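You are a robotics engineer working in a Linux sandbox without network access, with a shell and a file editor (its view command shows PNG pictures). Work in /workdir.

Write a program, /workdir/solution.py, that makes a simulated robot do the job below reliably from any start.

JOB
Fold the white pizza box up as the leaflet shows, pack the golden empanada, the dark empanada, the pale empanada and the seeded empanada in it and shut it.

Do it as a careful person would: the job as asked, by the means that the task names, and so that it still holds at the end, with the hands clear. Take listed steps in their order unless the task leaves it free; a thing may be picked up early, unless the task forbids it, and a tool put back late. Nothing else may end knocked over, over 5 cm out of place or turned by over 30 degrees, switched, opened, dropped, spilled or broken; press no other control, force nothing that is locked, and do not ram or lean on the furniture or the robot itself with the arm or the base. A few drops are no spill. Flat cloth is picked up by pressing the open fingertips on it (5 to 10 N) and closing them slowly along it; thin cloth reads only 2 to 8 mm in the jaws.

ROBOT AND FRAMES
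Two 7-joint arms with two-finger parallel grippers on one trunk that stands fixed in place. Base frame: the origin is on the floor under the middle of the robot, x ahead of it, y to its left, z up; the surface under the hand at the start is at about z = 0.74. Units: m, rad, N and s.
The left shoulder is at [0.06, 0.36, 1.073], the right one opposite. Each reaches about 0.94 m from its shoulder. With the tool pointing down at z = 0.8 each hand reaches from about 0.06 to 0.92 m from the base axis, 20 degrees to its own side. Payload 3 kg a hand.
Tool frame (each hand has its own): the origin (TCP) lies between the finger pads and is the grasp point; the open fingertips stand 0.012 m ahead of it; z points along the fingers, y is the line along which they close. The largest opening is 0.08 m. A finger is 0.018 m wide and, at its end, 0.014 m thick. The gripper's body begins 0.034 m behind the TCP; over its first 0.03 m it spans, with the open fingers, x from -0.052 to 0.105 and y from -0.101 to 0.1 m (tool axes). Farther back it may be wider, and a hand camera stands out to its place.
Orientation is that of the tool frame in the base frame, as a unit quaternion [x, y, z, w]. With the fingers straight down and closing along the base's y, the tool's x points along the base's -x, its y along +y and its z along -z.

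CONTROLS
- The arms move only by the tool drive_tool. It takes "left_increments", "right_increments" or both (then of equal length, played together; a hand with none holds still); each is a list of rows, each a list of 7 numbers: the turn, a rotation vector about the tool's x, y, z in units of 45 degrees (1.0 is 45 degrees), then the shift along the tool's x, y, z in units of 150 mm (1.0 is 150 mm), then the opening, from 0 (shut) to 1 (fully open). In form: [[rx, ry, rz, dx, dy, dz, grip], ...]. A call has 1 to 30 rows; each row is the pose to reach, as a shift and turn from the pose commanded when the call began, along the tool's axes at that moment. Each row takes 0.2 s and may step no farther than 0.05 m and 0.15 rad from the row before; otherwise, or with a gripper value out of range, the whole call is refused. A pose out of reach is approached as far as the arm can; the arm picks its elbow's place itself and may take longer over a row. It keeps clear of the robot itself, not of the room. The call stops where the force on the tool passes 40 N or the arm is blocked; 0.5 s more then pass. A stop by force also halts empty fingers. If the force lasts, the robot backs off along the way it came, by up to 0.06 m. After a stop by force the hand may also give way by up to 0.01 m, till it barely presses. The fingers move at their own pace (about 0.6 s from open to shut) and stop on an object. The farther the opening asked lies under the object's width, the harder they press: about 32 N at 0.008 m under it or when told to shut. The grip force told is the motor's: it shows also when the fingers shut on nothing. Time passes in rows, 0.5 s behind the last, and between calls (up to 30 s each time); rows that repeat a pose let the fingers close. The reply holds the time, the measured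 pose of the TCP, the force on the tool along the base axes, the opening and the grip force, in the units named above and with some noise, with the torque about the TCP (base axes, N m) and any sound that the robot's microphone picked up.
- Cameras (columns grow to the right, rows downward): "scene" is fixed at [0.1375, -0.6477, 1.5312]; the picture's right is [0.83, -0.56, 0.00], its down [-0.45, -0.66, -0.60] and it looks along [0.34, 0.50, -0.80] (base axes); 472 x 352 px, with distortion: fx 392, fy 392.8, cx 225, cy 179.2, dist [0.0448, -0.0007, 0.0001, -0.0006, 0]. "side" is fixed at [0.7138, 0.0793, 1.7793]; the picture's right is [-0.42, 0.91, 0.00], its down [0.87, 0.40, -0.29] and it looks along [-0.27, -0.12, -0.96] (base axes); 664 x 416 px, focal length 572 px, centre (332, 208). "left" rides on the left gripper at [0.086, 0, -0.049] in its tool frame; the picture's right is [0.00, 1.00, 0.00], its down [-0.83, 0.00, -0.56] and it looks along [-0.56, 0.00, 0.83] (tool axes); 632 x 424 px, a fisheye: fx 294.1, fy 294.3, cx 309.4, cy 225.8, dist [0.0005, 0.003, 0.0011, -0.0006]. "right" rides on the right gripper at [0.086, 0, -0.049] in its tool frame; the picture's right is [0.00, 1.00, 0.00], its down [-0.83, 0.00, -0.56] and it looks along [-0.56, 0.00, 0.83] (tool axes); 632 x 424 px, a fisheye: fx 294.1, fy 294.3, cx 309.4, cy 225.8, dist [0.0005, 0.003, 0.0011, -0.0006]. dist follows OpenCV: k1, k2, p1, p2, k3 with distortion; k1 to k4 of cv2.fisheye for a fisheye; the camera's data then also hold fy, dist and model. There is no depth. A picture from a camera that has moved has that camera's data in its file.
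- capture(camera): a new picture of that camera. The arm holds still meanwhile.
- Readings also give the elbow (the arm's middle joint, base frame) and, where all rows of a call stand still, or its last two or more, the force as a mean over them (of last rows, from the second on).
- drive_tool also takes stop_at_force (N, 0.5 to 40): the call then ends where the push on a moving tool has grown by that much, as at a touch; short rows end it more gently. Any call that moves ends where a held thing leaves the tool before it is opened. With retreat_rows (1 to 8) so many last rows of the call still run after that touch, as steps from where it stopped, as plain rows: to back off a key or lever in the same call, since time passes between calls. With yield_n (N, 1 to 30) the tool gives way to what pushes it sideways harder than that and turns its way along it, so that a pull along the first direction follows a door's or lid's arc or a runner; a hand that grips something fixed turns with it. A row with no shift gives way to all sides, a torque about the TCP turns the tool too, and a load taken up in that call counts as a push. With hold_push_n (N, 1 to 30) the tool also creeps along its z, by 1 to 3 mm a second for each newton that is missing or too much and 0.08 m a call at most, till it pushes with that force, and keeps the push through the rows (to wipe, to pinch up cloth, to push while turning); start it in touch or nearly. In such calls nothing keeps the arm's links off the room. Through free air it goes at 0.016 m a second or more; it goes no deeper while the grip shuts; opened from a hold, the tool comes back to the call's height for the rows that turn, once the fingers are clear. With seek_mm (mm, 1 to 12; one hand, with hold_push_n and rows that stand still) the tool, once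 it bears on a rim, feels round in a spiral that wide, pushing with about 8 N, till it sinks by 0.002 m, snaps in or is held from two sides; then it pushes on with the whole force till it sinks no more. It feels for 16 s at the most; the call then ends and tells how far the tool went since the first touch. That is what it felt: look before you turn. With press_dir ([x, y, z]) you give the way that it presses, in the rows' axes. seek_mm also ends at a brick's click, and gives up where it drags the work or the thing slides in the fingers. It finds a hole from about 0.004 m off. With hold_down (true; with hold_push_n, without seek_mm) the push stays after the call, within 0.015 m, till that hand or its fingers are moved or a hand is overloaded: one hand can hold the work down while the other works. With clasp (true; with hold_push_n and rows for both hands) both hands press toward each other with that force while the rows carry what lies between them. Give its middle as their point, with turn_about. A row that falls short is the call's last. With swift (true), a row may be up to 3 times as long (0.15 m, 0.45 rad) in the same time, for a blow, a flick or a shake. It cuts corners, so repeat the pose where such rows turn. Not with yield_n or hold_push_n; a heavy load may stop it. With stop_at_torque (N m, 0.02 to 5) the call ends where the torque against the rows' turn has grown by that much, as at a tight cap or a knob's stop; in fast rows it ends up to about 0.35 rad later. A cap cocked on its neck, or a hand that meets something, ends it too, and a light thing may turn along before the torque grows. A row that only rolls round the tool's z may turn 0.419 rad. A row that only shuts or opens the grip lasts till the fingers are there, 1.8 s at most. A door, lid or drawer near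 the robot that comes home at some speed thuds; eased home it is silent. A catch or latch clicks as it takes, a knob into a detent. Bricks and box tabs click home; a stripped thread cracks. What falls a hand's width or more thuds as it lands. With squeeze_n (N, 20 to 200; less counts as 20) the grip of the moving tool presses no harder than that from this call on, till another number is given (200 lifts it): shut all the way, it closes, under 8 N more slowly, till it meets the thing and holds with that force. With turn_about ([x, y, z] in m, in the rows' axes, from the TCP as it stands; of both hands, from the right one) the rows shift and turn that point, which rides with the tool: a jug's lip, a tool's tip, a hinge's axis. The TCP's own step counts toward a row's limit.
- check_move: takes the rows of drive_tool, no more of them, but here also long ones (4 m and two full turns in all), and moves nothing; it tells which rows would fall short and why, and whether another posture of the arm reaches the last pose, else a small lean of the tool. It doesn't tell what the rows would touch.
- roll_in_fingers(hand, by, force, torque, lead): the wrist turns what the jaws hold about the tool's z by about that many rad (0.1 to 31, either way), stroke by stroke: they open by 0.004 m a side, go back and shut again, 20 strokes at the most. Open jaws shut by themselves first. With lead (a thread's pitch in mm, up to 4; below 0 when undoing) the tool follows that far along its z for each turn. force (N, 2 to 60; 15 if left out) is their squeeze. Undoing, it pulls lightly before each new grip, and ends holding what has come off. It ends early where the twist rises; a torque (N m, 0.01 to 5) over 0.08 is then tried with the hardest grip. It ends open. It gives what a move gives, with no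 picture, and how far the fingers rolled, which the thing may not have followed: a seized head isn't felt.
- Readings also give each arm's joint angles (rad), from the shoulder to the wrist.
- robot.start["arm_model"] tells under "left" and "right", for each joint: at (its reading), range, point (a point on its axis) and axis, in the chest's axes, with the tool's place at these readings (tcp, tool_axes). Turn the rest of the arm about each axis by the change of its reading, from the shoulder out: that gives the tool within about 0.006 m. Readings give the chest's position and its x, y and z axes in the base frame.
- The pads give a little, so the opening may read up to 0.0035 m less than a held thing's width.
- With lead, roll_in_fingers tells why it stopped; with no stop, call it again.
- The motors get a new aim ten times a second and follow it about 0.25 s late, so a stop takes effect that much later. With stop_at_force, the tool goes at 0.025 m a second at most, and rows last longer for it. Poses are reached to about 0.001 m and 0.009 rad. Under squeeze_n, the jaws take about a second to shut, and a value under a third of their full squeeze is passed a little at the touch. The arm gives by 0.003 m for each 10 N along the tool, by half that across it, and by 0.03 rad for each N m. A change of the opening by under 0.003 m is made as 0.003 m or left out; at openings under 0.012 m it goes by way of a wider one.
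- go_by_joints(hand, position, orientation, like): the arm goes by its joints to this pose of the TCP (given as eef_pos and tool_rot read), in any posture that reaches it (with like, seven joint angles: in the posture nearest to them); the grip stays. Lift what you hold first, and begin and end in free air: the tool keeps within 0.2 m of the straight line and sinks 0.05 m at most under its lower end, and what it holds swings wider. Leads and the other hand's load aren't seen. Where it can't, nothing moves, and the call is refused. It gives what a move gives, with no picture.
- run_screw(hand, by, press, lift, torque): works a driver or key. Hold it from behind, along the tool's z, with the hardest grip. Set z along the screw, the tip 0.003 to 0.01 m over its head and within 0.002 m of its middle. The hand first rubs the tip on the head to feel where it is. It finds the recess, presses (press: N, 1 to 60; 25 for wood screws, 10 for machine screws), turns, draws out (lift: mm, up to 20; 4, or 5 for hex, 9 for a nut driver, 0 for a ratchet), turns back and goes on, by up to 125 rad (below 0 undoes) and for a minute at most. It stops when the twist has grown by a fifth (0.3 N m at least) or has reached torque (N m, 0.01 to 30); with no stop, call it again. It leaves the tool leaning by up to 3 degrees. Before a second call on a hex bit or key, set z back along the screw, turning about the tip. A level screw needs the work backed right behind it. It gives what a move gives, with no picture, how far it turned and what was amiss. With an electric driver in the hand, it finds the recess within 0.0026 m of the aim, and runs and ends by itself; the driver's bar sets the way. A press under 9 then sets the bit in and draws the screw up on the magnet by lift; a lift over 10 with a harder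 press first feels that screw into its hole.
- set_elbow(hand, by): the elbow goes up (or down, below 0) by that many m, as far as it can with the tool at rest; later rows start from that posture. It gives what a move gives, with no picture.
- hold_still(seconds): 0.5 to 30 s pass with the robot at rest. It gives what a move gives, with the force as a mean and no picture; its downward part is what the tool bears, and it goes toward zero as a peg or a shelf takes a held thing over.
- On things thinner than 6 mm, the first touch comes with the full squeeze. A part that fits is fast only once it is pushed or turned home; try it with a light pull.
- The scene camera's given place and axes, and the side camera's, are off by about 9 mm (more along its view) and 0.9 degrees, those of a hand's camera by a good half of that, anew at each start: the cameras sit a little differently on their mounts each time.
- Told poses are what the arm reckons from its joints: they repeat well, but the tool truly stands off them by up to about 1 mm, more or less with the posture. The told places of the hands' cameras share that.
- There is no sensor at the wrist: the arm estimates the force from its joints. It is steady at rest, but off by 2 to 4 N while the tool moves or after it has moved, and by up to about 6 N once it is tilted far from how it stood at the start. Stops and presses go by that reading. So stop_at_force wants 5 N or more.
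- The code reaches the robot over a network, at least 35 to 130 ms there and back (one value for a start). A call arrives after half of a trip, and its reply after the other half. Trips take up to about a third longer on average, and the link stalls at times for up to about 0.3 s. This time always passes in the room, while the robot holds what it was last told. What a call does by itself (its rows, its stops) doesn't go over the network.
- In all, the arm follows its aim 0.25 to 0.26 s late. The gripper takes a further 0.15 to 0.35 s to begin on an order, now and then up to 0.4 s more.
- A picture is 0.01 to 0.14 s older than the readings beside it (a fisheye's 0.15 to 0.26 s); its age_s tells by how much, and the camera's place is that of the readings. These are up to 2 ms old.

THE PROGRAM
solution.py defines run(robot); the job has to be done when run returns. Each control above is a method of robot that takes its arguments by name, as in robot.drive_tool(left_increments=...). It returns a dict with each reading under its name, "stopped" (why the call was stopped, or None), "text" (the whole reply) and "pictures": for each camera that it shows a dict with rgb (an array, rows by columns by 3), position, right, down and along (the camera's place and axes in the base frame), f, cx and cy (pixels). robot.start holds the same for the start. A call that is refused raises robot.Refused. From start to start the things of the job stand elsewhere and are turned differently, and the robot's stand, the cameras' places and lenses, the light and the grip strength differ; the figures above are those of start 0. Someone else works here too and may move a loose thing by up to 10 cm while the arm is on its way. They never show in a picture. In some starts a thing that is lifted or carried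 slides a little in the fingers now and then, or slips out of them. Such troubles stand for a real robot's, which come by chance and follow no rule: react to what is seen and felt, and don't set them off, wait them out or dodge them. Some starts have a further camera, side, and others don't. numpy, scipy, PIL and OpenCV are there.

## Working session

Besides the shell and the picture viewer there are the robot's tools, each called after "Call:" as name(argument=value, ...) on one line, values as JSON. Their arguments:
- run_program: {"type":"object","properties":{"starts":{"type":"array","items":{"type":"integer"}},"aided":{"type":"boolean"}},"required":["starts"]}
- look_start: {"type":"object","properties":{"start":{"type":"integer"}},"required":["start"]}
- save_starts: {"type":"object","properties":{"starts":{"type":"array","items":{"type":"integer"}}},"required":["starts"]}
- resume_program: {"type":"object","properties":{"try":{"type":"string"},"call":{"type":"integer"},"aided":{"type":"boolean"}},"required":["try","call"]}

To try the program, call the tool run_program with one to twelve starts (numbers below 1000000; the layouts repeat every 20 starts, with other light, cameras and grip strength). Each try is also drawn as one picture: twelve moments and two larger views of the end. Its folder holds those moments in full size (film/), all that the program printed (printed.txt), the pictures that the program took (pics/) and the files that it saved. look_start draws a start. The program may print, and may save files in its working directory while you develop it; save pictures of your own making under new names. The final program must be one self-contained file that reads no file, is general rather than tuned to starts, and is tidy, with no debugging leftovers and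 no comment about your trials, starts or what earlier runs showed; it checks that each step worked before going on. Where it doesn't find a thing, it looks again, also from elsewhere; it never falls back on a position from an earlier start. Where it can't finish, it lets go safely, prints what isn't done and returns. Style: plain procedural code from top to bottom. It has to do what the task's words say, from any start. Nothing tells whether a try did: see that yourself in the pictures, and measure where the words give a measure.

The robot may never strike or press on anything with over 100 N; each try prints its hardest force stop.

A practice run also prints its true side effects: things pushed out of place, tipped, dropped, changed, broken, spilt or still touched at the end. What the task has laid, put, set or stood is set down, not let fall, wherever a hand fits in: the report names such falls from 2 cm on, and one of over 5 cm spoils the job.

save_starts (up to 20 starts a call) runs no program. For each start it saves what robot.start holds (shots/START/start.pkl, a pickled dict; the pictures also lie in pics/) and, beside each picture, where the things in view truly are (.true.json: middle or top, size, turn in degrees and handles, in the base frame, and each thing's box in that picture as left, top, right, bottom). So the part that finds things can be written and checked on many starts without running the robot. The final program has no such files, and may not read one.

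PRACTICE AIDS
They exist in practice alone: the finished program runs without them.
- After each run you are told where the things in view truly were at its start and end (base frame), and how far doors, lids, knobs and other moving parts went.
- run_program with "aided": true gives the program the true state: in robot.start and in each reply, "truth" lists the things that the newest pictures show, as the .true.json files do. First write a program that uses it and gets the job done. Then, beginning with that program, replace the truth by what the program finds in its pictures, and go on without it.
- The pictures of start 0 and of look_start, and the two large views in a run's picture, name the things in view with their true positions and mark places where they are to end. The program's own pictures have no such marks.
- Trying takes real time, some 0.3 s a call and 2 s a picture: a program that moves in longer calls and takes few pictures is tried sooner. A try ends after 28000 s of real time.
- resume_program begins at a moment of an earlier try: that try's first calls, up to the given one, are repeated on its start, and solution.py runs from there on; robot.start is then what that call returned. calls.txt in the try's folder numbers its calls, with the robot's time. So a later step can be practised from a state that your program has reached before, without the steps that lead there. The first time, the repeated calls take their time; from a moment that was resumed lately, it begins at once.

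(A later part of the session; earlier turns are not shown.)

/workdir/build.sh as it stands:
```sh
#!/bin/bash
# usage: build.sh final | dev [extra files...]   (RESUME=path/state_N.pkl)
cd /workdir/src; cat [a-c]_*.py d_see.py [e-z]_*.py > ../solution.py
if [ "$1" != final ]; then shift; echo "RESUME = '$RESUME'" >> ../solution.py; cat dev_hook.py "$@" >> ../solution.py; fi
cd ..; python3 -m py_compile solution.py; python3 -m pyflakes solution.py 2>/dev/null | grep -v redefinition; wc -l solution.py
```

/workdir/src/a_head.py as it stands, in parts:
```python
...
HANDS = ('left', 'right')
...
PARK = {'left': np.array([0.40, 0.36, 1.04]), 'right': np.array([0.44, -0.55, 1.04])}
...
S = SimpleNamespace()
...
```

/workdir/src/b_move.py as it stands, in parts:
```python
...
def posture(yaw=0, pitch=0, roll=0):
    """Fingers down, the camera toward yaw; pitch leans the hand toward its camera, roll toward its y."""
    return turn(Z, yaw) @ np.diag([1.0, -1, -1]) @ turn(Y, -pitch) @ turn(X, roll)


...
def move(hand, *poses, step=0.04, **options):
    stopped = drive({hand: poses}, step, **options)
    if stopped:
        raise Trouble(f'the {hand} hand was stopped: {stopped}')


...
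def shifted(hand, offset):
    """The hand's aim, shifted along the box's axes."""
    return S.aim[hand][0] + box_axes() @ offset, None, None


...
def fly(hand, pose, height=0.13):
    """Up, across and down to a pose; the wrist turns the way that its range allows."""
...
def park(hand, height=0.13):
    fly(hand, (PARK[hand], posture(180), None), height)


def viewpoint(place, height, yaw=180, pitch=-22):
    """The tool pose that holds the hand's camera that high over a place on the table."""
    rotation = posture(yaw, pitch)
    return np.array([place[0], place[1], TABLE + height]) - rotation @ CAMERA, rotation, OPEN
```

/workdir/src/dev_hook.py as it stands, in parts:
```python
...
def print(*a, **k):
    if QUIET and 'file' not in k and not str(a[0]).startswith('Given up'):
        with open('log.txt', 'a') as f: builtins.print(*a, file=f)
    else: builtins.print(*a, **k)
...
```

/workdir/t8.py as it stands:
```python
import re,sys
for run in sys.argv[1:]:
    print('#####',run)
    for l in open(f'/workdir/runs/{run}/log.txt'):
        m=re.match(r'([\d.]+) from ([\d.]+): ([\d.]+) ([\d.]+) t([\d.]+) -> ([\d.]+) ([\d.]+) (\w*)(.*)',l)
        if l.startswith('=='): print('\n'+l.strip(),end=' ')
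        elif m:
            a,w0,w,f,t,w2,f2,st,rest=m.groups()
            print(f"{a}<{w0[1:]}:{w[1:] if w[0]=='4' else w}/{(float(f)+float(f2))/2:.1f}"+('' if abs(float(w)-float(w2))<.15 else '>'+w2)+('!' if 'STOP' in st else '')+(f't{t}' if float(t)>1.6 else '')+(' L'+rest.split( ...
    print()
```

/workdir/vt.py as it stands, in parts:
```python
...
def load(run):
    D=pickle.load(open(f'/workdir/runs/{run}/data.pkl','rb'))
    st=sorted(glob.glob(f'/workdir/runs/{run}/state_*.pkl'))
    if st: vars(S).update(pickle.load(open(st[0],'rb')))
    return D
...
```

Call:
run_program(starts=[13,5,14,15], aided=true)

```text
start 13: the program ran to its end; ended at 317 s after 279 calls; force stops 0; side effects: none; picture: runs/069_start13/film.png
truly, at the start (base frame, m): white pizza box middle [0.435, -0.142, 0.741], turned 167.0 degrees; golden empanada middle [0.428, 0.179, 0.767], turned 88.0 degrees; white pizza box inside top [0.434, -0.144, 0.743], turned 167.0 degrees; dark empanada middle [0.508, 0.183, 0.767], turned 95.0 degrees; pale empanada middle [0.425, 0.3, 0.767], turned 97.0 degrees; seeded empanada middle [0.505, 0.301, 0.767], turned 90.0 degrees; white pizza box left side middle [0.559, -0.171, 0.741], turned to 0.0 degrees (shut 90.0, open 0.0); serving board middle [0.47, 0.24, 0.747], turned 2.0 degrees; white pizza box left front ear middle [0.585, -0.057, 0.741], turned to -0.0 degrees (shut 90.0, open 0.0); white pizza box front wall middle [0.462, -0.028, 0.741], turned to -0.0 degrees (shut 90.0, open 0.0); white pizza box wall top middle [0.468, 0.0, 0.741], turned to -0.0 degrees (shut 90.0, open 0.0); white pizza box inner wall middle [0.475, 0.027, 0.741], turned to -0.0 degrees (shut 90.0, open 0.0); white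 pizza box left back ear middle [0.532, -0.285, 0.741], turned to 0.0 degrees (shut 90.0, open 0.0); white pizza box back wall middle [0.408, -0.257, 0.741], turned to -0.0 degrees (shut 90.0, open 0.0); white pizza box right side middle [0.311, -0.113, 0.741], turned to 0.0 degrees (shut 90.0, open 0.0); white pizza box right front ear middle [0.338, 0.001, 0.741], turned to -0.0 degrees (shut 90.0, open 0.0)
truly, at the end (base frame, m): white pizza box middle [0.435, -0.142, 0.741], turned 167.0 degrees; golden empanada middle [0.429, 0.179, 0.767], turned 88.0 degrees; white pizza box inside top [0.434, -0.144, 0.743], turned 167.0 degrees; dark empanada middle [0.508, 0.184, 0.767], turned 95.0 degrees; pale empanada middle [0.426, 0.3, 0.767], turned 97.0 degrees; seeded empanada middle [0.506, 0.302, 0.767], turned 90.0 degrees; serving board middle [0.47, 0.24, 0.747], turned 2.0 degrees; white pizza box inner wall middle [0.475, 0.027, 0.741], turned to -0.0 degrees (shut 90.0, open 0.0); white pizza box wall top middle [0.468, 0.0, 0.741], turned to -0.0 degrees (shut 90.0, open 0.0); white pizza box lid flap middle [0.358, -0.47, 0.741], turned to 0.0 degrees (shut 90.0, open 0.0); white pizza box left lid wing middle [0.496, -0.396, 0.741], turned to 0.0 degrees (shut 90.0, open 0.0); white pizza box front wall middle [0.462, -0.028, 0.741], turned to -0.0 degrees (shut 90.0, open 0.0); white pizza box right front ear middle [0.338, 0.001, 0.741], turned to -0.0 degrees (shut 90.0, open 0.0); white pizza box lid middle [0.382, -0.366, 0.741], turned to 0.0 degrees (shut 90.0, open 0.0); white pizza box left front ear middle [0.585, -0.057, 0.741], turned to -0.0 degrees (shut 90.0, open 0.0); white pizza box right lid wing middle [0.268, -0.342, 0.741],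 turned to 0.0 degrees (shut 90.0, open 0.0)
truly, parts that move: white pizza box left side turns from 90 (shut) to 0 (open) degrees: 0 at the start, 0 to 0 on the way, 0 at the end; white pizza box left front ear turns from 90 (shut) to 0 (open) degrees: -0 at the start, -0 to -0 on the way, -0 at the end; white pizza box front wall turns from 90 (shut) to 0 (open) degrees: -0 at the start, -0 to -0 on the way, -0 at the end; white pizza box wall top turns from 90 (shut) to 0 (open) degrees: -0 at the start, -0 to -0 on the way, -0 at the end; white pizza box inner wall turns from 90 (shut) to 0 (open) degrees: -0 at the start, -0 to -0 on the way, -0 at the end; white pizza box left back ear turns from 90 (shut) to 0 (open) degrees: 0 at the start, 0 to 0 on the way, 0 at the end; white pizza box back wall turns from 90 (shut) to 0 (open) degrees: -0 at the start, -0 to -0 on the way, -0 at the end; white pizza box right side turns from 90 (shut) to 0 (open) degrees: 0 at the start, 0 to 0 on the way, 0 at the end

start 5: the program ran to its end; ended at 303 s after 279 calls; force stops 0; side effects: none; picture: runs/069_start5/film.png
truly, at the start (base frame, m): white pizza box middle [0.459, -0.329, 0.741], turned 15.0 degrees; golden empanada middle [0.533, 0.225, 0.767], turned 49.0 degrees; white pizza box inside top [0.458, -0.327, 0.743], turned 15.0 degrees; dark empanada middle [0.598, 0.178, 0.767], turned 56.0 degrees; pale empanada middle [0.607, 0.322, 0.767], turned 58.0 degrees; seeded empanada middle [0.67, 0.272, 0.767], turned 51.0 degrees; serving board middle [0.604, 0.247, 0.747], turned -37.0 degrees; white pizza box right back ear middle [0.55, -0.183, 0.741], turned to 0.0 degrees (shut 90.0, open 0.0); white pizza box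 back wall middle [0.428, -0.216, 0.741], turned to -0.0 degrees (shut 90.0, open 0.0); white pizza box right lid wing middle [0.51, -0.074, 0.741], turned to 0.0 degrees (shut 90.0, open 0.0); white pizza box right side middle [0.581, -0.296, 0.741], turned to 0.0 degrees (shut 90.0, open 0.0); white pizza box lid middle [0.398, -0.108, 0.741], turned to 0.0 degrees (shut 90.0, open 0.0); white pizza box lid flap middle [0.37, -0.004, 0.741], turned to 0.0 degrees (shut 90.0, open 0.0); white pizza box left back ear middle [0.305, -0.25, 0.741], turned to 0.0 degrees (shut 90.0, open 0.0); white pizza box left lid wing middle [0.285, -0.135, 0.741], turned to 0.0 degrees (shut 90.0, open 0.0); leaflet middle [0.838, -0.196, 0.873], turned -89.0 degrees
truly, at the end (base frame, m): white pizza box middle [0.459, -0.329, 0.741], turned 15.0 degrees; golden empanada middle [0.533, 0.225, 0.767], turned 49.0 degrees; white pizza box inside top [0.458, -0.327, 0.743], turned 15.0 degrees; dark empanada middle [0.598, 0.178, 0.767], turned 56.0 degrees; pale empanada middle [0.607, 0.322, 0.767], turned 58.0 degrees; seeded empanada middle [0.67, 0.272, 0.767], turned 51.0 degrees; serving board middle [0.603, 0.247, 0.747], turned -37.0 degrees; white pizza box inner wall middle [0.505, -0.497, 0.741], turned to -0.0 degrees (shut 90.0, open 0.0); white pizza box wall top middle [0.497, -0.47, 0.741], turned to -0.0 degrees (shut 90.0, open 0.0); white pizza box left front ear middle [0.367, -0.476, 0.741], turned to -0.0 degrees (shut 90.0, open 0.0); white pizza box front wall middle [0.49, -0.442, 0.741], turned to -0.0 degrees (shut 90.0, open 0.0); white pizza box left side middle [0.336, -0.363, 0.741], turned to 0.0 degrees (shut 90.0, open 0.0); white pizza box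 right front ear middle [0.612, -0.409, 0.741], turned to -0.0 degrees (shut 90.0, open 0.0); white pizza box right lid wing middle [0.51, -0.074, 0.741], turned to 0.0 degrees (shut 90.0, open 0.0); white pizza box lid flap middle [0.37, -0.004, 0.741], turned to 0.0 degrees (shut 90.0, open 0.0); white pizza box right side middle [0.581, -0.296, 0.741], turned to 0.0 degrees (shut 90.0, open 0.0)
truly, parts that move: white pizza box right back ear turns from 90 (shut) to 0 (open) degrees: 0 at the start, 0 to 0 on the way, 0 at the end; white pizza box back wall turns from 90 (shut) to 0 (open) degrees: -0 at the start, -0 to -0 on the way, -0 at the end; white pizza box right lid wing turns from 90 (shut) to 0 (open) degrees: 0 at the start, 0 to 0 on the way, 0 at the end; white pizza box right side turns from 90 (shut) to 0 (open) degrees: 0 at the start, 0 to 0 on the way, 0 at the end; white pizza box lid turns from 90 (shut) to 0 (open) degrees: 0 at the start, 0 to 0 on the way, 0 at the end; white pizza box lid flap turns from 90 (shut) to 0 (open) degrees: 0 at the start, 0 to 0 on the way, 0 at the end; white pizza box left back ear turns from 90 (shut) to 0 (open) degrees: 0 at the start, 0 to 0 on the way, 0 at the end; white pizza box left lid wing turns from 90 (shut) to 0 (open) degrees: 0 at the start, 0 to 0 on the way, 0 at the end

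start 14: the program ran to its end; ended at 304 s after 279 calls; force stops 0; side effects: none; picture: runs/069_start14/film.png
truly, at the start (base frame, m): white pizza box middle [0.554, -0.168, 0.741], turned 161.0 degrees; golden empanada middle [0.417, 0.132, 0.767], turned 70.0 degrees; white pizza box inside top [0.553, -0.169, 0.743], turned 161.0 degrees; dark empanada middle [0.495, 0.112, 0.767], turned 77.0 degrees; pale empanada middle [0.451, 0.248, 0.767], turned 79.0 degrees; seeded empanada middle [0.528, 0.225, 0.767], turned 72.0 degrees; white pizza box back wall middle [0.516, -0.279, 0.741], turned to -0.0 degrees (shut 90.0, open 0.0); white pizza box left side middle [0.674, -0.208, 0.741], turned to 0.0 degrees (shut 90.0, open 0.0); white pizza box right side middle [0.433, -0.127, 0.741], turned to 0.0 degrees (shut 90.0, open 0.0); white pizza box front wall middle [0.591, -0.057, 0.741], turned to -0.0 degrees (shut 90.0, open 0.0); white pizza box left back ear middle [0.637, -0.319, 0.741], turned to 0.0 degrees (shut 90.0, open 0.0); serving board middle [0.475, 0.178, 0.747], turned -16.0 degrees; white pizza box right back ear middle [0.396, -0.238, 0.741], turned to 0.0 degrees (shut 90.0, open 0.0); white pizza box wall top middle [0.6, -0.029, 0.741], turned to -0.0 degrees (shut 90.0, open 0.0); white pizza box left front ear middle [0.711, -0.097, 0.741], turned to -0.0 degrees (shut 90.0, open 0.0); white pizza box right front ear middle [0.471, -0.016, 0.741], turned to -0.0 degrees (shut 90.0, open 0.0)
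truly, at the end (base frame, m): white pizza box middle [0.554, -0.168, 0.741], turned 161.0 degrees; golden empanada middle [0.417, 0.132, 0.767], turned 70.0 degrees; white pizza box inside top [0.553, -0.169, 0.743], turned 161.0 degrees; dark empanada middle [0.496, 0.112, 0.767], turned 77.0 degrees; pale empanada middle [0.451, 0.248, 0.767], turned 79.0 degrees; seeded empanada middle [0.528, 0.225, 0.767], turned 72.0 degrees; serving board middle [0.475, 0.178, 0.747], turned -16.0 degrees; white pizza box inner wall middle [0.609, -0.002, 0.741], turned to -0.0 degrees (shut 90.0, open 0.0); white pizza box right front ear middle [0.471, -0.016, 0.741], turned to -0.0 degrees (shut 90.0, open 0.0); white pizza box wall top middle [0.6, -0.029, 0.741], turned to -0.0 degrees (shut 90.0, open 0.0); white pizza box front wall middle [0.591, -0.057, 0.741], turned to -0.0 degrees (shut 90.0, open 0.0); white pizza box lid flap middle [0.446, -0.487, 0.741], turned to 0.0 degrees (shut 90.0, open 0.0); white pizza box lid middle [0.481, -0.385, 0.741], turned to 0.0 degrees (shut 90.0, open 0.0); white pizza box left lid wing middle [0.59, -0.426, 0.741], turned to 0.0 degrees (shut 90.0, open 0.0); white pizza box right lid wing middle [0.369, -0.351, 0.741], turned to 0.0 degrees (shut 90.0, open 0.0); white pizza box right side middle [0.433, -0.127, 0.741], turned to 0.0 degrees (shut 90.0, open 0.0)
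truly, parts that move: white pizza box back wall turns from 90 (shut) to 0 (open) degrees: -0 at the start, -0 to -0 on the way, -0 at the end; white pizza box left side turns from 90 (shut) to 0 (open) degrees: 0 at the start, 0 to 0 on the way, 0 at the end; white pizza box right side turns from 90 (shut) to 0 (open) degrees: 0 at the start, 0 to 0 on the way, 0 at the end; white pizza box front wall turns from 90 (shut) to 0 (open) degrees: -0 at the start, -0 to -0 on the way, -0 at the end; white pizza box left back ear turns from 90 (shut) to 0 (open) degrees: 0 at the start, 0 to 0 on the way, 0 at the end; white pizza box right back ear turns from 90 (shut) to 0 (open) degrees: 0 at the start, 0 to 0 on the way, 0 at the end; white pizza box wall top turns from 90 (shut) to 0 (open) degrees: -0 at the start, -0 to -0 on the way, -0 at the end; white pizza box left front ear turns from 90 (shut) to 0 (open) degrees: -0 at the start, -0 to -0 on the way, -0 at the end

start 15: the program ran to its end; ended at 302 s after 279 calls; force stops 0; side effects: none; picture: runs/069_start15/film.png
truly, at the start (base frame, m): white pizza box middle [0.495, -0.256, 0.741], turned 166.0 degrees; golden empanada middle [0.452, 0.111, 0.767], turned 99.0 degrees; white pizza box inside top [0.494, -0.258, 0.743], turned 166.0 degrees; dark empanada middle [0.53, 0.13, 0.767], turned 106.0 degrees; pale empanada middle [0.427, 0.23, 0.767], turned 108.0 degrees; seeded empanada middle [0.505, 0.246, 0.767], turned 101.0 degrees; serving board middle [0.481, 0.179, 0.747], turned 13.0 degrees; white pizza box front wall middle [0.523, -0.142, 0.741], turned to -0.0 degrees (shut 90.0, open 0.0); white pizza box wall top middle [0.529, -0.114, 0.741], turned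 to -0.0 degrees (shut 90.0, open 0.0); white pizza box inner wall middle [0.536, -0.087, 0.741], turned to -0.0 degrees (shut 90.0, open 0.0); white pizza box right front ear middle [0.399, -0.112, 0.741], turned to -0.0 degrees (shut 90.0, open 0.0); white pizza box right side middle [0.371, -0.226, 0.741], turned to 0.0 degrees (shut 90.0, open 0.0); white pizza box left front ear middle [0.646, -0.172, 0.741], turned to -0.0 degrees (shut 90.0, open 0.0); white pizza box left side middle [0.618, -0.286, 0.741], turned to 0.0 degrees (shut 90.0, open 0.0); white pizza box back wall middle [0.467, -0.37, 0.741], turned to -0.0 degrees (shut 90.0, open 0.0); white pizza box right back ear middle [0.344, -0.339, 0.741], turned to 0.0 degrees (shut 90.0, open 0.0)
truly, at the end (base frame, m): white pizza box middle [0.495, -0.256, 0.741], turned 166.0 degrees; golden empanada middle [0.452, 0.111, 0.767], turned 99.0 degrees; white pizza box inside top [0.494, -0.258, 0.743], turned 166.0 degrees; dark empanada middle [0.53, 0.131, 0.767], turned 106.0 degrees; pale empanada middle [0.427, 0.229, 0.767], turned 108.0 degrees; seeded empanada middle [0.505, 0.246, 0.767], turned 101.0 degrees; serving board middle [0.481, 0.179, 0.747], turned 13.0 degrees; white pizza box lid flap middle [0.415, -0.583, 0.741], turned to 0.0 degrees (shut 90.0, open 0.0); white pizza box lid middle [0.44, -0.479, 0.741], turned to 0.0 degrees (shut 90.0, open 0.0); white pizza box left lid wing middle [0.553, -0.51, 0.741], turned to 0.0 degrees (shut 90.0, open 0.0); white pizza box right lid wing middle [0.326, -0.454, 0.741], turned to 0.0 degrees (shut 90.0, open 0.0); white pizza box inner wall middle [0.536, -0.087, 0.741], turned to -0.0 degrees (shut 90.0, open 0.0); white pizza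 box back wall middle [0.467, -0.37, 0.741], turned to -0.0 degrees (shut 90.0, open 0.0); white pizza box left back ear middle [0.59, -0.4, 0.741], turned to 0.0 degrees (shut 90.0, open 0.0); white pizza box wall top middle [0.529, -0.114, 0.741], turned to -0.0 degrees (shut 90.0, open 0.0); white pizza box right back ear middle [0.344, -0.339, 0.741], turned to 0.0 degrees (shut 90.0, open 0.0)
truly, parts that move: white pizza box front wall turns from 90 (shut) to 0 (open) degrees: -0 at the start, -0 to -0 on the way, -0 at the end; white pizza box wall top turns from 90 (shut) to 0 (open) degrees: -0 at the start, -0 to -0 on the way, -0 at the end; white pizza box inner wall turns from 90 (shut) to 0 (open) degrees: -0 at the start, -0 to -0 on the way, -0 at the end; white pizza box right front ear turns from 90 (shut) to 0 (open) degrees: -0 at the start, -0 to -0 on the way, -0 at the end; white pizza box right side turns from 90 (shut) to 0 (open) degrees: 0 at the start, 0 to 0 on the way, 0 at the end; white pizza box left front ear turns from 90 (shut) to 0 (open) degrees: -0 at the start, -0 to -0 on the way, -0 at the end; white pizza box left side turns from 90 (shut) to 0 (open) degrees: 0 at the start, 0 to 0 on the way, 0 at the end; white pizza box back wall turns from 90 (shut) to 0 (open) degrees: -0 at the start, -0 to -0 on the way, -0 at the end
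```

```bash
cd /workdir; python3 t8.py 069_start5 069_start13 069_start14 069_start15
```

```text
##### 069_start5

== golden 47.2<1.0:7.8/2.9  47.0<0.8:7.5/3.5  47.8<1.5:8.0/2.2  48.2<2.0:8.4/1.7  47.6<1.4:7.9/2.6  47.1<0.9:7.6/3.5  46.9<0.6:7.4/3.5  47.6<1.4:8.0/2.2  47.2<1.0:7.8/3.1  48.0<1.7:8.1/2.1  47.4<1.1:7.8/2.7  48.0<1.8:8.2/1.7!  47.5<1.2:7.8/2.5  
== dark 48.0<1.8:8.2/1.5!  48.5<2.2:8.5/1.3  47.9<1.6:8.1/2.3  47.2<1.0:7.8/2.5  47.0<0.8:7.5/3.3  47.8<1.5:8.0/2.0  48.2<2.0:8.4/1.5  47.6<1.4:7.9/2.3  47.1<0.9:7.6/3.2  46.9<0.6:7.4/3.5  47.6<1.4:8.0/2.2  48.2<2.0:8.4/1.9  47.6<1.4:7.9/2.4  
== pale 47.1<0.9:7.6/3.1  46.9<0.6:7.4/3.5  47.6<1.4:8.0/2.0  47.2<1.0:7.8/3.4  48.0<1.7:8.1/1.9  47.4<1.1:7.8/2.5  48.0<1.8:8.2/1.8!  47.5<1.2:7.8/2.6  48.0<1.8:8.2/1.9!  47.5<1.2:7.9/2.9  47.0<0.8:7.6/3.2  47.9<1.6:8.1/2.3  48.4<2.1:8.4/1.2  
== seeded 47.6<1.4:8.0/2.5 L015  47.1<0.9:7.6/2.6>47.8 L014  48.0<1.7:8.1/2.1 L015  47.4<1.1:7.8/2.8 L014  47.0<0.8:7.5/3.0 L014  47.8<1.5:8.0/2.4 L015  47.2<1.0:7.8/2.9 L015  47.9<1.6:8.1/2.0 L015  47.4<1.1:7.8/3.0 L015  47.0<0.8:7.5/3.8 L014  47.8<1.5:8.0/2.3 L014  47.2<1.0:7.8/2.8 L015  48.0<1.7:8.1/1.8 L015  
##### 069_start13

== golden 47.2<1.0:7.9/2.0>48.1  47.2<1.0:7.9/2.2  48.1<1.9:8.5/1.1  47.6<1.4:8.3/1.2  48.5<2.3:8.7/0.8  46.9<0.6:7.9/2.8  47.0<0.8:7.9/2.5  47.0<0.8:7.9/2.4  47.0<0.8:7.9/2.2  47.0<0.8:7.9/2.5  47.0<0.8:7.9/2.0  48.1<1.9:8.5/1.4  47.6<1.4:8.3/1.6  
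== dark 48.5<2.3:8.7/0.7  48.0<1.7:8.3/1.8  47.5<1.2:8.3/1.6  47.5<1.2:8.1/2.3  47.2<1.0:8.1/2.0  47.2<1.0:8.1/2.0  48.4<2.1:8.5/1.2  47.6<1.4:8.3/2.0  47.5<1.2:8.1/2.3  47.2<1.0:8.1/1.7  47.2<1.0:8.1/2.2  48.4<2.1:8.5/1.2  47.6<1.4:8.3/1.6  
== pale 47.5<1.2:8.1/1.6  47.2<1.0:8.1/2.0  47.2<1.0:8.1/2.2  47.2<1.0:7.9/2.0  48.1<1.9:8.5/1.2  46.6<0.4:7.7/2.5  48.0<1.7:8.3/1.6  47.6<1.4:8.3/2.1  47.5<1.2:8.1/2.3  47.2<1.0:8.1/2.0  47.2<1.0:7.9/1.8  48.1<1.9:8.5/1.2  47.6<1.4:8.3/1.8  
== seeded 47.5<1.2:8.1/1.8 L015  47.2<1.0:8.1/1.9 L015  47.2<1.0:8.1/1.9 L015  47.0<0.8:7.9/2.2 L014  47.0<0.8:7.9/2.0 L015  47.0<0.8:7.9/2.2 L014  47.0<0.8:7.9/2.0 L015  48.1<1.9:8.5/0.9 L015  47.6<1.4:8.3/1.7 L015  47.5<1.2:8.1/1.9 L015  48.4<2.1:8.5/0.8 L015  48.0<1.7:8.3/1.6 L015  47.5<1.2:8.1/1.9 L015  
##### 069_start14

== golden 47.4<1.1:7.7/3.4  47.0<0.7:7.7/3.7  48.0<1.8:8.5/2.5  47.6<1.4:8.1/3.2  48.5<2.2:7.4/4.6  46.5<0.3:7.4/4.8  46.5<0.3:7.4/4.5  46.5<0.3:7.0/6.5  47.4<1.1:7.7/3.8  47.0<0.7:7.7/4.0  47.0<0.7:7.7/4.2  47.6<1.4:8.1/2.2  47.4<1.1:7.7/3.3  
== dark 48.0<1.8:8.5/2.2  47.6<1.4:8.1/2.6  47.4<1.1:7.7/3.4  47.4<1.1:7.7/3.9  47.0<0.7:7.7/4.1  48.0<1.8:8.1/2.3!  47.4<1.1:8.1/3.5  47.4<1.1:7.7/3.3  47.0<0.7:7.7/4.0  47.0<0.7:7.7/4.5  47.0<0.7:7.7/4.2  47.6<1.4:8.1/2.8  47.4<1.1:7.7/3.5  
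== pale 47.4<1.1:7.7/3.9  47.0<0.7:7.7/4.2  48.0<1.8:8.1/2.2!  47.4<1.1:7.7/3.0  47.4<1.1:7.7/3.5  47.0<0.7:7.7/4.0  48.0<1.8:8.1/2.3!  47.4<1.1:8.1/3.0  48.5<2.2:7.4/5.2  47.6<1.4:8.1/3.2  47.4<1.1:7.7/3.4  48.0<1.8:8.5/2.4  47.6<1.4:8.1/2.9  
== seeded 47.4<1.1:7.7/3.6 L015  48.0<1.8:8.5/2.9 L015  47.6<1.4:8.1/2.7 L014  47.4<1.1:7.7/3.8 L015  47.0<0.7:7.7/3.9 L015  48.0<1.8:8.5/2.7! L014  47.4<1.1:8.1/2.8 L015  48.0<1.8:8.5/2.1 L015  47.6<1.4:8.1/2.5 L015  47.4<1.1:7.7/3.3 L015  48.0<1.8:8.5/2.5 L015  47.6<1.4:8.1/3.2 L014  47.4<1.1:7.7/3.5 L015  
##### 069_start15

== golden 47.2<1.0:7.7/2.5  46.9<0.6:7.5/2.5  48.0<1.7:8.2/2.0!  47.2<1.0:7.7/2.6  48.0<1.7:8.2/1.6  47.5<1.3:8.0/2.3  47.0<0.8:7.7/2.9  46.9<0.6:7.5/3.3  47.8<1.5:8.2/1.5  47.2<1.0:7.7/2.5  47.0<0.8:7.5/3.0  48.0<1.7:8.2/2.2  47.2<1.0:7.7/2.7  
== dark 48.0<1.7:8.2/1.9  48.4<2.1:8.6/1.4  48.0<1.7:8.2/1.6  47.2<1.0:7.7/2.2  47.0<0.8:7.5/2.7  48.0<1.7:8.2/1.6  47.2<1.0:7.7/2.5  47.0<0.8:7.5/2.8  48.0<1.7:8.2/1.7  47.2<1.0:7.7/2.2  47.0<0.8:7.5/2.9  48.0<1.7:8.2/2.0  47.2<1.0:7.7/2.6  
== pale 47.0<0.8:7.5/2.8  46.9<0.6:7.5/3.0  47.8<1.5:8.0/2.0  47.2<1.0:7.7/2.4  48.0<1.7:8.2/1.4  47.5<1.3:8.0/2.3  48.1<1.9:8.4/1.8  47.5<1.3:8.0/2.3  48.1<1.9:8.4/1.4  47.5<1.3:8.0/2.4  47.0<0.8:7.7/2.7  48.0<1.7:8.2/2.0  48.4<2.1:8.4/1.5  
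== seeded 47.8<1.5:8.2/2.0 L015  47.2<1.0:7.7/2.2 L015  47.0<0.8:7.5/3.0 L015  46.9<0.6:7.3/3.0>47.5 L015  46.6<0.4:7.3/3.1 L015  47.8<1.5:8.0/2.0 L015  47.2<1.0:7.7/2.4 L015  48.0<1.7:8.2/2.0 L015  47.5<1.3:7.7/2.2 L015  47.0<0.8:7.5/2.5 L015  48.0<1.7:8.2/2.0 L015  47.2<1.0:7.7/2.6 L015  48.0<1.7:8.2/2.1 L015  
```

```bash
cd /workdir; grep -n "40 N\|OOR\|blocked\|come_down" runs/066_start*/log.txt | grep '!' | sed 's/runs.066_//; s/.log.txt//; s/(the readings are from after the stop)//; s/; the commanded pose now.*as t//' | cut -c1-210; sed -n '/fold_front/,/near wing/p' runs/066_start12/log.txt | cut -c1-170;  sed -n '/fold_front/,/near wing/p' runs/066_start5/log.txt | cut -c1-170; python3 -c "
import pickle;print(pickle.load(open('shots/0/start.pkl','rb'))['arm_model']['left']['range'])"
```

```text
start11:24:   !238 stopped in row 2 (left hand): the force on the tool passed its limit at 40 N  ['fold_front', 'raise_front', 'lift_edge']
start11:28:   !283 stopped in row 1 (right hand): the force on the tool passed its limit at 40 N  ['attempt', 'g', 'fold_front']
start11:32:   !319 stopped in row 1 (right hand): the force on the tool passed its limit at 40 N  ['attempt', 'g', 'fold_front']
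start11:51:   !524 the left forearm leant on something, up to 32 N stopped in row 13 (left hand): the arm was blocked ['park', 'fly', 'reach']
start12:26:   !251 right hand OOR: row 1 (row 1: the arm would meet the robot's body; short by 0.013 m and 0.0 rad) ['bring_to', 'attempt', 'let_go', 'rise']
start12:27:   !253 right hand OOR: row 1 (row 1: joint 4 at its end (1 is at the shoulder); short by 0.037 m and 0.0 rad) ['look', 'view_from', 'fly', 'rise']
start12:28:   !254 right hand OOR: row 1 (row 1: the arm would meet the robot's body; short by 0.013 m and 0.087 rad) ['view_from', 'fly', 'reach']
start12:31:   !298 stopped in row 1 (right hand): the force on the tool passed its limit at 40 N  ['attempt', 'g', 'fold_front']
start13:80:   !716 stopped in row 1 (left hand): the force on the tool passed its limit at 40 N  ['pack', 'g', 'pick']
start4:57:   !545 left hand OOR: row 3 (row 3: joint 1 at its end (1 is at the shoulder); short by 0.012 m and 0.105 rad) ['view_from', 'fly', 'reach']
start4:58:   !547 left hand OOR: row 1 (row 1: joint 1 at its end (1 is at the shoulder); short by 0.012 m and 0.105 rad) ['view_from', 'fly', 'reach']
start4:59:   !549 left hand OOR: row 1 (row 1: joint 1 at its end (1 is at the shoulder); short by 0.012 m and 0.105 rad) ['view_from', 'fly', 'reach']
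start4:65:   !576 left hand OOR: row 11 (row 11: joint 1 at its end (1 is at the shoulder); short by 0.003 m and 0.07 rad) ['view_from', 'fly', 'reach']
start4:66:   !578 left hand OOR: row 1 (row 1: joint 1 at its end (1 is at the shoulder); short by 0.004 m and 0.122 rad) ['view_from', 'fly', 'reach']
start4:67:   !580 left hand OOR: row 1 (row 1: joint 1 at its end (1 is at the shoulder); short by 0.005 m and 0.122 rad) ['view_from', 'fly', 'reach']
start5:5:   !53 left hand OOR: row 2 (row 2: the arm would meet the other arm; short by 0.018 m and 0.0 rad) ['bring_to', 'attempt', 'let_go', 'rise']
start5:8:   !75 stopped in row 7 (right hand): the force on the tool passed its limit at 40 N  ['attempt', '<lambda>', 'g', 'slide']
start5:32:   !321 stopped in row 1 (right hand): the force on the tool passed its limit at 40 N  ['attempt', 'g', 'fold_front']
start6:22:   !209 stopped in row 1 (right hand): the force on the tool changed by as much as was asked ['g', 'fold_ear', 'come_down']
start6:26:   !228 stopped in row 2 (right hand): the force on the tool changed by as much as was asked ['g', 'fold_ear', 'come_down']
start6:30:   !248 stopped in row 2 (right hand): the force on the tool changed by as much as was asked ['g', 'fold_ear', 'come_down']
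[258] fold_front
   !298 stopped in row 1 (right hand): the force on the tool passed its limit at 40 N (the readings are from after the stop) ['attempt', 'g', 'fold_front']
the left hand was stopped: stopped in row 1 (right hand): the force on the tool passed its limit at 40 N (the readings are from after the stop); the commanded pose is now
  312 look [  0.456  -0.333 183.768] exp 1 6 0 sh0.91 nW88 fW88 F54 T49 I48 nF85 fF87 nB86 fB86 err 0.0 0.6 0.1 F=52 T=55 I=42
[312] fold_front
   !338 heard: click, click ['attempt', 'g', 'fold_front']
  356 look [  0.456  -0.334 183.848] exp -1 -0 -0 sh0.89 nW90 fW89 F91 T59 I129 nF90 fF90 nB86 fB86 err -0.2 0.8 -0.1 T=80 I=99
[356] slide [  0.5   -0.14 152.  ]
  369 look [  0.5   -0.14 152.33] exp -0 -0 -0 sh0.97 nW90 fW89 F90 T81 I98 nF90 fF90 nB88 fB88 err 0.7 -0.0 0.2 
[369] fold_up near wing 157.522
[285] fold_front
   !321 stopped in row 1 (right hand): the force on the tool passed its limit at 40 N (the readings are from after the stop) ['attempt', 'g', 'fold_front']
the left hand was stopped: stopped in row 1 (right hand): the force on the tool passed its limit at 40 N (the readings are from after the stop); the commanded pose is now
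  335 look [  0.524  -0.234 181.812] exp 1 -3 0 sh0.86 nW90 fW90 F91 T104 I85 nF87 fF86 nB86 fB86 err 0.6 0.8 -0.0 T=70 I=109 nF=90 fF=90
[335] fold_front
   !351 heard: click, click ['attempt', 'g', 'fold_front']
  370 look [  0.524  -0.234 181.86 ] exp 0 0 -0 sh0.83 nW90 fW89 F91 T98 I98 nF90 fF90 nB86 fB86 err 0.7 0.8 -0.1 T=79
[370] slide [  0.54  -0.07 154.  ]
  383 look [  0.54   -0.07  154.076] exp 0 0 -0 sh0.97 nW91 fW89 F90 T81 I98 nF90 fF90 nB88 fB88 err 0.9 0.4 0.1 
[383] fold_up near wing 157.522
[[-2.86234, 2.86234], [-1.72788, 1.72788], [-2.86234, 2.86234], [0.10472, 3.03687], [-2.86234, 2.86234], [-0.57596, 3.12414], [-3.64774, 2.07694]]
```

```bash
cd /workdir; sed -n '17,34p' runs/066_start6/log.txt | cut -c1-200; cat > src/dev_x.py <<'E'
QUIET = False
def do_job(to_do):
    S.mount = {h: np.zeros(6) for h in HANDS}
    def show(tag, h='left'):
        print(tag, np.round(S.reply[h + '_joint angles'], 2), np.round(S.reply[h + '_elbow'], 3), np.round(S.reply[h + '_eef_pos'], 3), round(S.reply['time'], 1))
    park('right', 0.26); show('Rpark', 'right')
    park('left', 0.26); show('park')
    fly('left', (np.array([0.5, -0.04, 0.9]), posture(94, 20), 0)); show('hold')
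    S.reply = S.robot.set_elbow(hand='left', by=-0.04); show('down')
    fly('left', (np.array([0.5, -0.1, 0.9]), posture(180, 0), 0)); show('moved')
    fly('left', (np.array([0.45, 0.1, 1.0]), posture(180, 0), 0)); show('moved')
    S.reply = S.robot.set_elbow(hand='left', by=0.3); show('up')
    S.reply = S.robot.set_elbow(hand='left', by=0.3); show('up')
    park('left', 0.26); show('park')
    for k in range(3):
        fly('left', viewpoint((0.6, 0.2), 0.2, 100, 0)); show('v1')
        fly('left', viewpoint((0.45, 0.36), 0.34)); show('v2')
        fly('left', viewpoint((0.5, -0.08), 0.34)); show('v3')
    park('left', 0.26); show('park')
    S.reply = S.robot.go_by_joints(hand='left', position=list(map(float, PARK['left'])), orientation=list(map(float, Rotation.from_matrix(posture(180)).as_quat())), like=[0, -0.5, 0, 2.6, 0, 1, 0]); show('joints')
    move('left', shifted('left', Z * 0.01)); show('after')
    S.reply = S.robot.go_by_joints(hand='left', position=list(map(float, PARK['left'])), orientation=list(map(float, Rotation.from_matrix(posture(180)).as_quat())), like=[2.5, 0.5, -2.5, 2.6, 0, 1, 0]); show('wound')
    S.reply = S.robot.set_elbow(hand='left', by=0.3); show('up')
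    S.reply = S.robot.go_by_joints(hand='left', position=list(map(float, PARK['left'])), orientation=list(map(float, Rotation.from_matrix(posture(180)).as_quat())), like=[0, -0.5, 0, 2.6, 0, 1, 0]); show('joints')
E
./build.sh dev dev_x.py
```

```text
  175 look [  0.521  -0.262 181.874] exp 1 -1 -0 sh0.94 nW87 fW88 nF87 fF-16 nB86 fB-15 err 0.5 -0.2 0.1 
[175] fold_ear far front ear 146.903
   !187 stopped in row 5 (left hand): the held thing left the tool ['action', 'g', 'fold_ear', 'follow']
  200 look [  0.52   -0.262 182.326] exp -0 -0 -0 sh0.93 nW87 fW84 nF87 fF85 nB87 fB-15 err 0.5 -0.1 0.2 
[200] fold_ear far back ear 150.442
   !209 stopped in row 1 (right hand): the force on the tool changed by as much as was asked; the commanded pose now lies on the row's line, as far along as t ['g', 'fold_ear', 'come_down']
the right hand was stopped: stopped in row 1 (right hand): the force on the tool changed by as much as was asked; the commanded pose now lies on the row's line, as far along as the tool got
  220 look [  0.521  -0.262 182.252] exp 0 -1 0 sh0.93 nW87 fW84 nF87 fF86 nB87 fB-15 err 0.3 0.0 -0.0 
[220] fold_ear far back ear 150.442
   !228 stopped in row 2 (right hand): the force on the tool changed by as much as was asked; the commanded pose now lies on the row's line, as far along as t ['g', 'fold_ear', 'come_down']
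the right hand was stopped: stopped in row 2 (right hand): the force on the tool changed by as much as was asked; the commanded pose now lies on the row's line, as far along as the tool got
  239 look [  0.522  -0.263 182.152] exp 1 -1 0 sh0.94 nW87 fW84 nF87 fF86 nB87 fB-15 err 0.4 0.1 -0.1 
[239] fold_ear far back ear 150.442
   !248 stopped in row 2 (right hand): the force on the tool changed by as much as was asked; the commanded pose now lies on the row's line, as far along as t ['g', 'fold_ear', 'come_down']
the right hand was stopped: stopped in row 2 (right hand): the force on the tool changed by as much as was asked; the commanded pose now lies on the row's line, as far along as the tool got
  259 look [  0.522  -0.264 182.08 ] exp 0 -0 0 sh0.93 nW87 fW84 nF87 fF86 nB87 fB-15 err 0.3 0.1 -0.1 
[259] fold_ear far back ear 150.442
   !274 stopped in row 3 (right hand): the held thing left the tool ['action', 'g', 'fold_ear', 'follow']
1422 solution.py
```

Call:
run_program(starts=[4])

```text
start 4: the program ran to its end; ended at 74 s after 28 calls; force stops 0; side effects: none; picture: runs/070_start4/film.png
truly, at the start (base frame, m): white pizza box middle [0.442, 0.016, 0.741], turned -167.0 degrees; golden empanada middle [0.386, 0.367, 0.767], turned 69.0 degrees; white pizza box inside top [0.442, 0.015, 0.743], turned -167.0 degrees; dark empanada middle [0.463, 0.345, 0.767], turned 76.0 degrees; pale empanada middle [0.423, 0.483, 0.767], turned 78.0 degrees; seeded empanada middle [0.499, 0.458, 0.767], turned 71.0 degrees; white pizza box left side middle [0.566, 0.044, 0.741], turned to 0.0 degrees (shut 90.0, open 0.0); white pizza box left back ear middle [0.592, -0.07, 0.741], turned to 0.0 degrees (shut 90.0, open 0.0);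 serving board middle [0.445, 0.411, 0.747], turned -17.0 degrees; white pizza box back wall middle [0.468, -0.098, 0.741], turned to -0.0 degrees (shut 90.0, open 0.0); white pizza box left front ear middle [0.54, 0.159, 0.741], turned to -0.0 degrees (shut 90.0, open 0.0); white pizza box front wall middle [0.416, 0.131, 0.741], turned to -0.0 degrees (shut 90.0, open 0.0); white pizza box wall top middle [0.41, 0.159, 0.741], turned to -0.0 degrees (shut 90.0, open 0.0); white pizza box inner wall middle [0.404, 0.186, 0.741], turned to -0.0 degrees (shut 90.0, open 0.0); white pizza box left lid wing middle [0.607, -0.185, 0.741], turned to 0.0 degrees (shut 90.0, open 0.0); white pizza box right side middle [0.318, -0.012, 0.741], turned to 0.0 degrees (shut 90.0, open 0.0)
truly, at the end (base frame, m): white pizza box middle [0.442, 0.016, 0.741], turned -167.0 degrees; golden empanada middle [0.386, 0.367, 0.767], turned 69.0 degrees; white pizza box inside top [0.442, 0.015, 0.743], turned -167.0 degrees; dark empanada middle [0.463, 0.345, 0.767], turned 76.0 degrees; pale empanada middle [0.423, 0.483, 0.767], turned 78.0 degrees; seeded empanada middle [0.499, 0.458, 0.767], turned 71.0 degrees; serving board middle [0.445, 0.411, 0.747], turned -17.0 degrees; white pizza box inner wall middle [0.404, 0.186, 0.741], turned to -0.0 degrees (shut 90.0, open 0.0); white pizza box wall top middle [0.41, 0.159, 0.741], turned to -0.0 degrees (shut 90.0, open 0.0); white pizza box front wall middle [0.416, 0.131, 0.741], turned to -0.0 degrees (shut 90.0, open 0.0); white pizza box left front ear middle [0.54, 0.159, 0.741], turned to -0.0 degrees (shut 90.0, open 0.0); white pizza box lid flap middle [0.516, -0.312, 0.741], turned to 0.0 degrees (shut 90.0, open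 0.0); white pizza box right front ear middle [0.292, 0.103, 0.741], turned to -0.0 degrees (shut 90.0, open 0.0); white pizza box right lid wing middle [0.379, -0.236, 0.741], turned to 0.0 degrees (shut 90.0, open 0.0)
truly, parts that move: white pizza box left side turns from 90 (shut) to 0 (open) degrees: 0 at the start, 0 to 0 on the way, 0 at the end; white pizza box left back ear turns from 90 (shut) to 0 (open) degrees: 0 at the start, 0 to 0 on the way, 0 at the end; white pizza box back wall turns from 90 (shut) to 0 (open) degrees: -0 at the start, -0 to -0 on the way, -0 at the end; white pizza box left front ear turns from 90 (shut) to 0 (open) degrees: -0 at the start, -0 to -0 on the way, -0 at the end; white pizza box front wall turns from 90 (shut) to 0 (open) degrees: -0 at the start, -0 to -0 on the way, -0 at the end; white pizza box wall top turns from 90 (shut) to 0 (open) degrees: -0 at the start, -0 to -0 on the way, -0 at the end; white pizza box inner wall turns from 90 (shut) to 0 (open) degrees: -0 at the start, -0 to -0 on the way, -0 at the end; white pizza box left lid wing turns from 90 (shut) to 0 (open) degrees: 0 at the start, 0 to 0 on the way, 0 at the end
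Rpark [ 0.07 -0.39 -0.52  2.51 -0.23  0.98 -0.29] [ 0.011 -0.405  1.393] [ 0.439 -0.55   1.04 ] 5.4
park [-0.24 -0.64  0.24  2.74  0.17  1.03 -0.13] [-0.056  0.311  1.374] [0.401 0.36  1.04 ] 8.7
hold [ 0.2   0.36  0.51  2.22  0.22  0.37 -1.03] [0.226 0.284 1.344] [ 0.5  -0.04  0.9 ] 12.1
down [-0.35  0.61  1.02  2.2  -0.57  0.43 -0.47] [0.288 0.368 1.306] [ 0.501 -0.04   0.9  ] 13.7
moved [ 0.29  0.55  0.56  1.86 -0.38  0.84  1.05] [0.262 0.253 1.306] [ 0.5 -0.1  0.9] 17.1
moved [-0.01 -0.17  0.6   2.43  0.13  0.86  0.49] [0.075 0.314 1.396] [0.45 0.1  1.  ] 19.6
   !9 left hand OOR: row 1 ['_run_code', '<module>', 'run', 'run', 'do_job']
up [-0.01 -0.17  0.6   2.43  0.13  0.86  0.49] [0.075 0.314 1.396] [0.45 0.1  1.  ] 20.5
   !10 left hand OOR: row 1 ['_run_code', '<module>', 'run', 'run', 'do_job']
up [-0.01 -0.17  0.6   2.43  0.13  0.86  0.49] [0.075 0.314 1.396] [0.45 0.1  1.  ] 21.4
park [-0.17 -0.63  0.17  2.74  0.12  1.03 -0.1 ] [-0.058  0.326  1.376] [0.4  0.36 1.04] 24.7
v1 [ 0.1   0.44  0.33  2.   -0.2   0.74 -0.85] [0.261 0.313 1.327] [0.615 0.115 0.89 ] 28.0
v2 [-0.05  0.02  0.05  2.18  0.    1.33  0.  ] [0.15  0.36  1.387] [0.511 0.36  1.002] 31.4
v3 [0.43 0.66 0.32 1.29 0.05 1.51 0.7 ] [0.282 0.23  1.275] [ 0.562 -0.08   1.002] 34.7
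v1 [ 0.    0.45  0.43  2.   -0.27  0.74 -0.8 ] [0.264 0.325 1.325] [0.615 0.115 0.891] 38.1
v2 [-0.17  0.02  0.17  2.18  0.    1.32  0.  ] [0.149 0.361 1.387] [0.511 0.36  1.002] 41.5
v3 [0.37 0.67 0.4  1.29 0.01 1.51 0.73] [0.287 0.237 1.273] [ 0.562 -0.08   1.002] 44.8
v1 [-0.09  0.47  0.52  1.99 -0.34  0.76 -0.76] [0.27  0.337 1.322] [0.615 0.115 0.891] 48.2
v2 [-0.27  0.02  0.27  2.18 -0.    1.32  0.01] [0.148 0.362 1.387] [0.512 0.36  1.003] 51.5
v3 [ 0.3   0.7   0.52  1.3  -0.06  1.5   0.77] [0.295 0.246 1.27 ] [ 0.562 -0.08   1.001] 54.9
park [-0.18 -0.64  0.18  2.74  0.12  1.03 -0.1 ] [-0.058  0.324  1.376] [0.4  0.36 1.04] 59.0
joints [-0.15 -0.63  0.15  2.75  0.1   1.02 -0.08] [-0.058  0.33   1.376] [0.4  0.36 1.04] 59.8
after [-0.15 -0.65  0.14  2.73  0.1   1.06 -0.08] [-0.062  0.33   1.374] [0.4  0.36 1.05] 60.6
wound [ 2.61  0.71 -2.63  2.73  0.37  1.08 -0.31] [-0.049  0.248  1.36 ] [0.4  0.36 1.04] 66.4
   !27 left hand OOR: row 1 ['_run_code', '<module>', 'run', 'run', 'do_job']
up [ 2.71  0.68 -2.72  2.74  0.3   1.06 -0.25] [-0.053  0.271  1.366] [0.4  0.36 1.04] 67.4
joints [-0.13 -0.63  0.13  2.74  0.09  1.03 -0.07] [-0.057  0.333  1.377] [0.401 0.36  1.04 ] 73.7
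```

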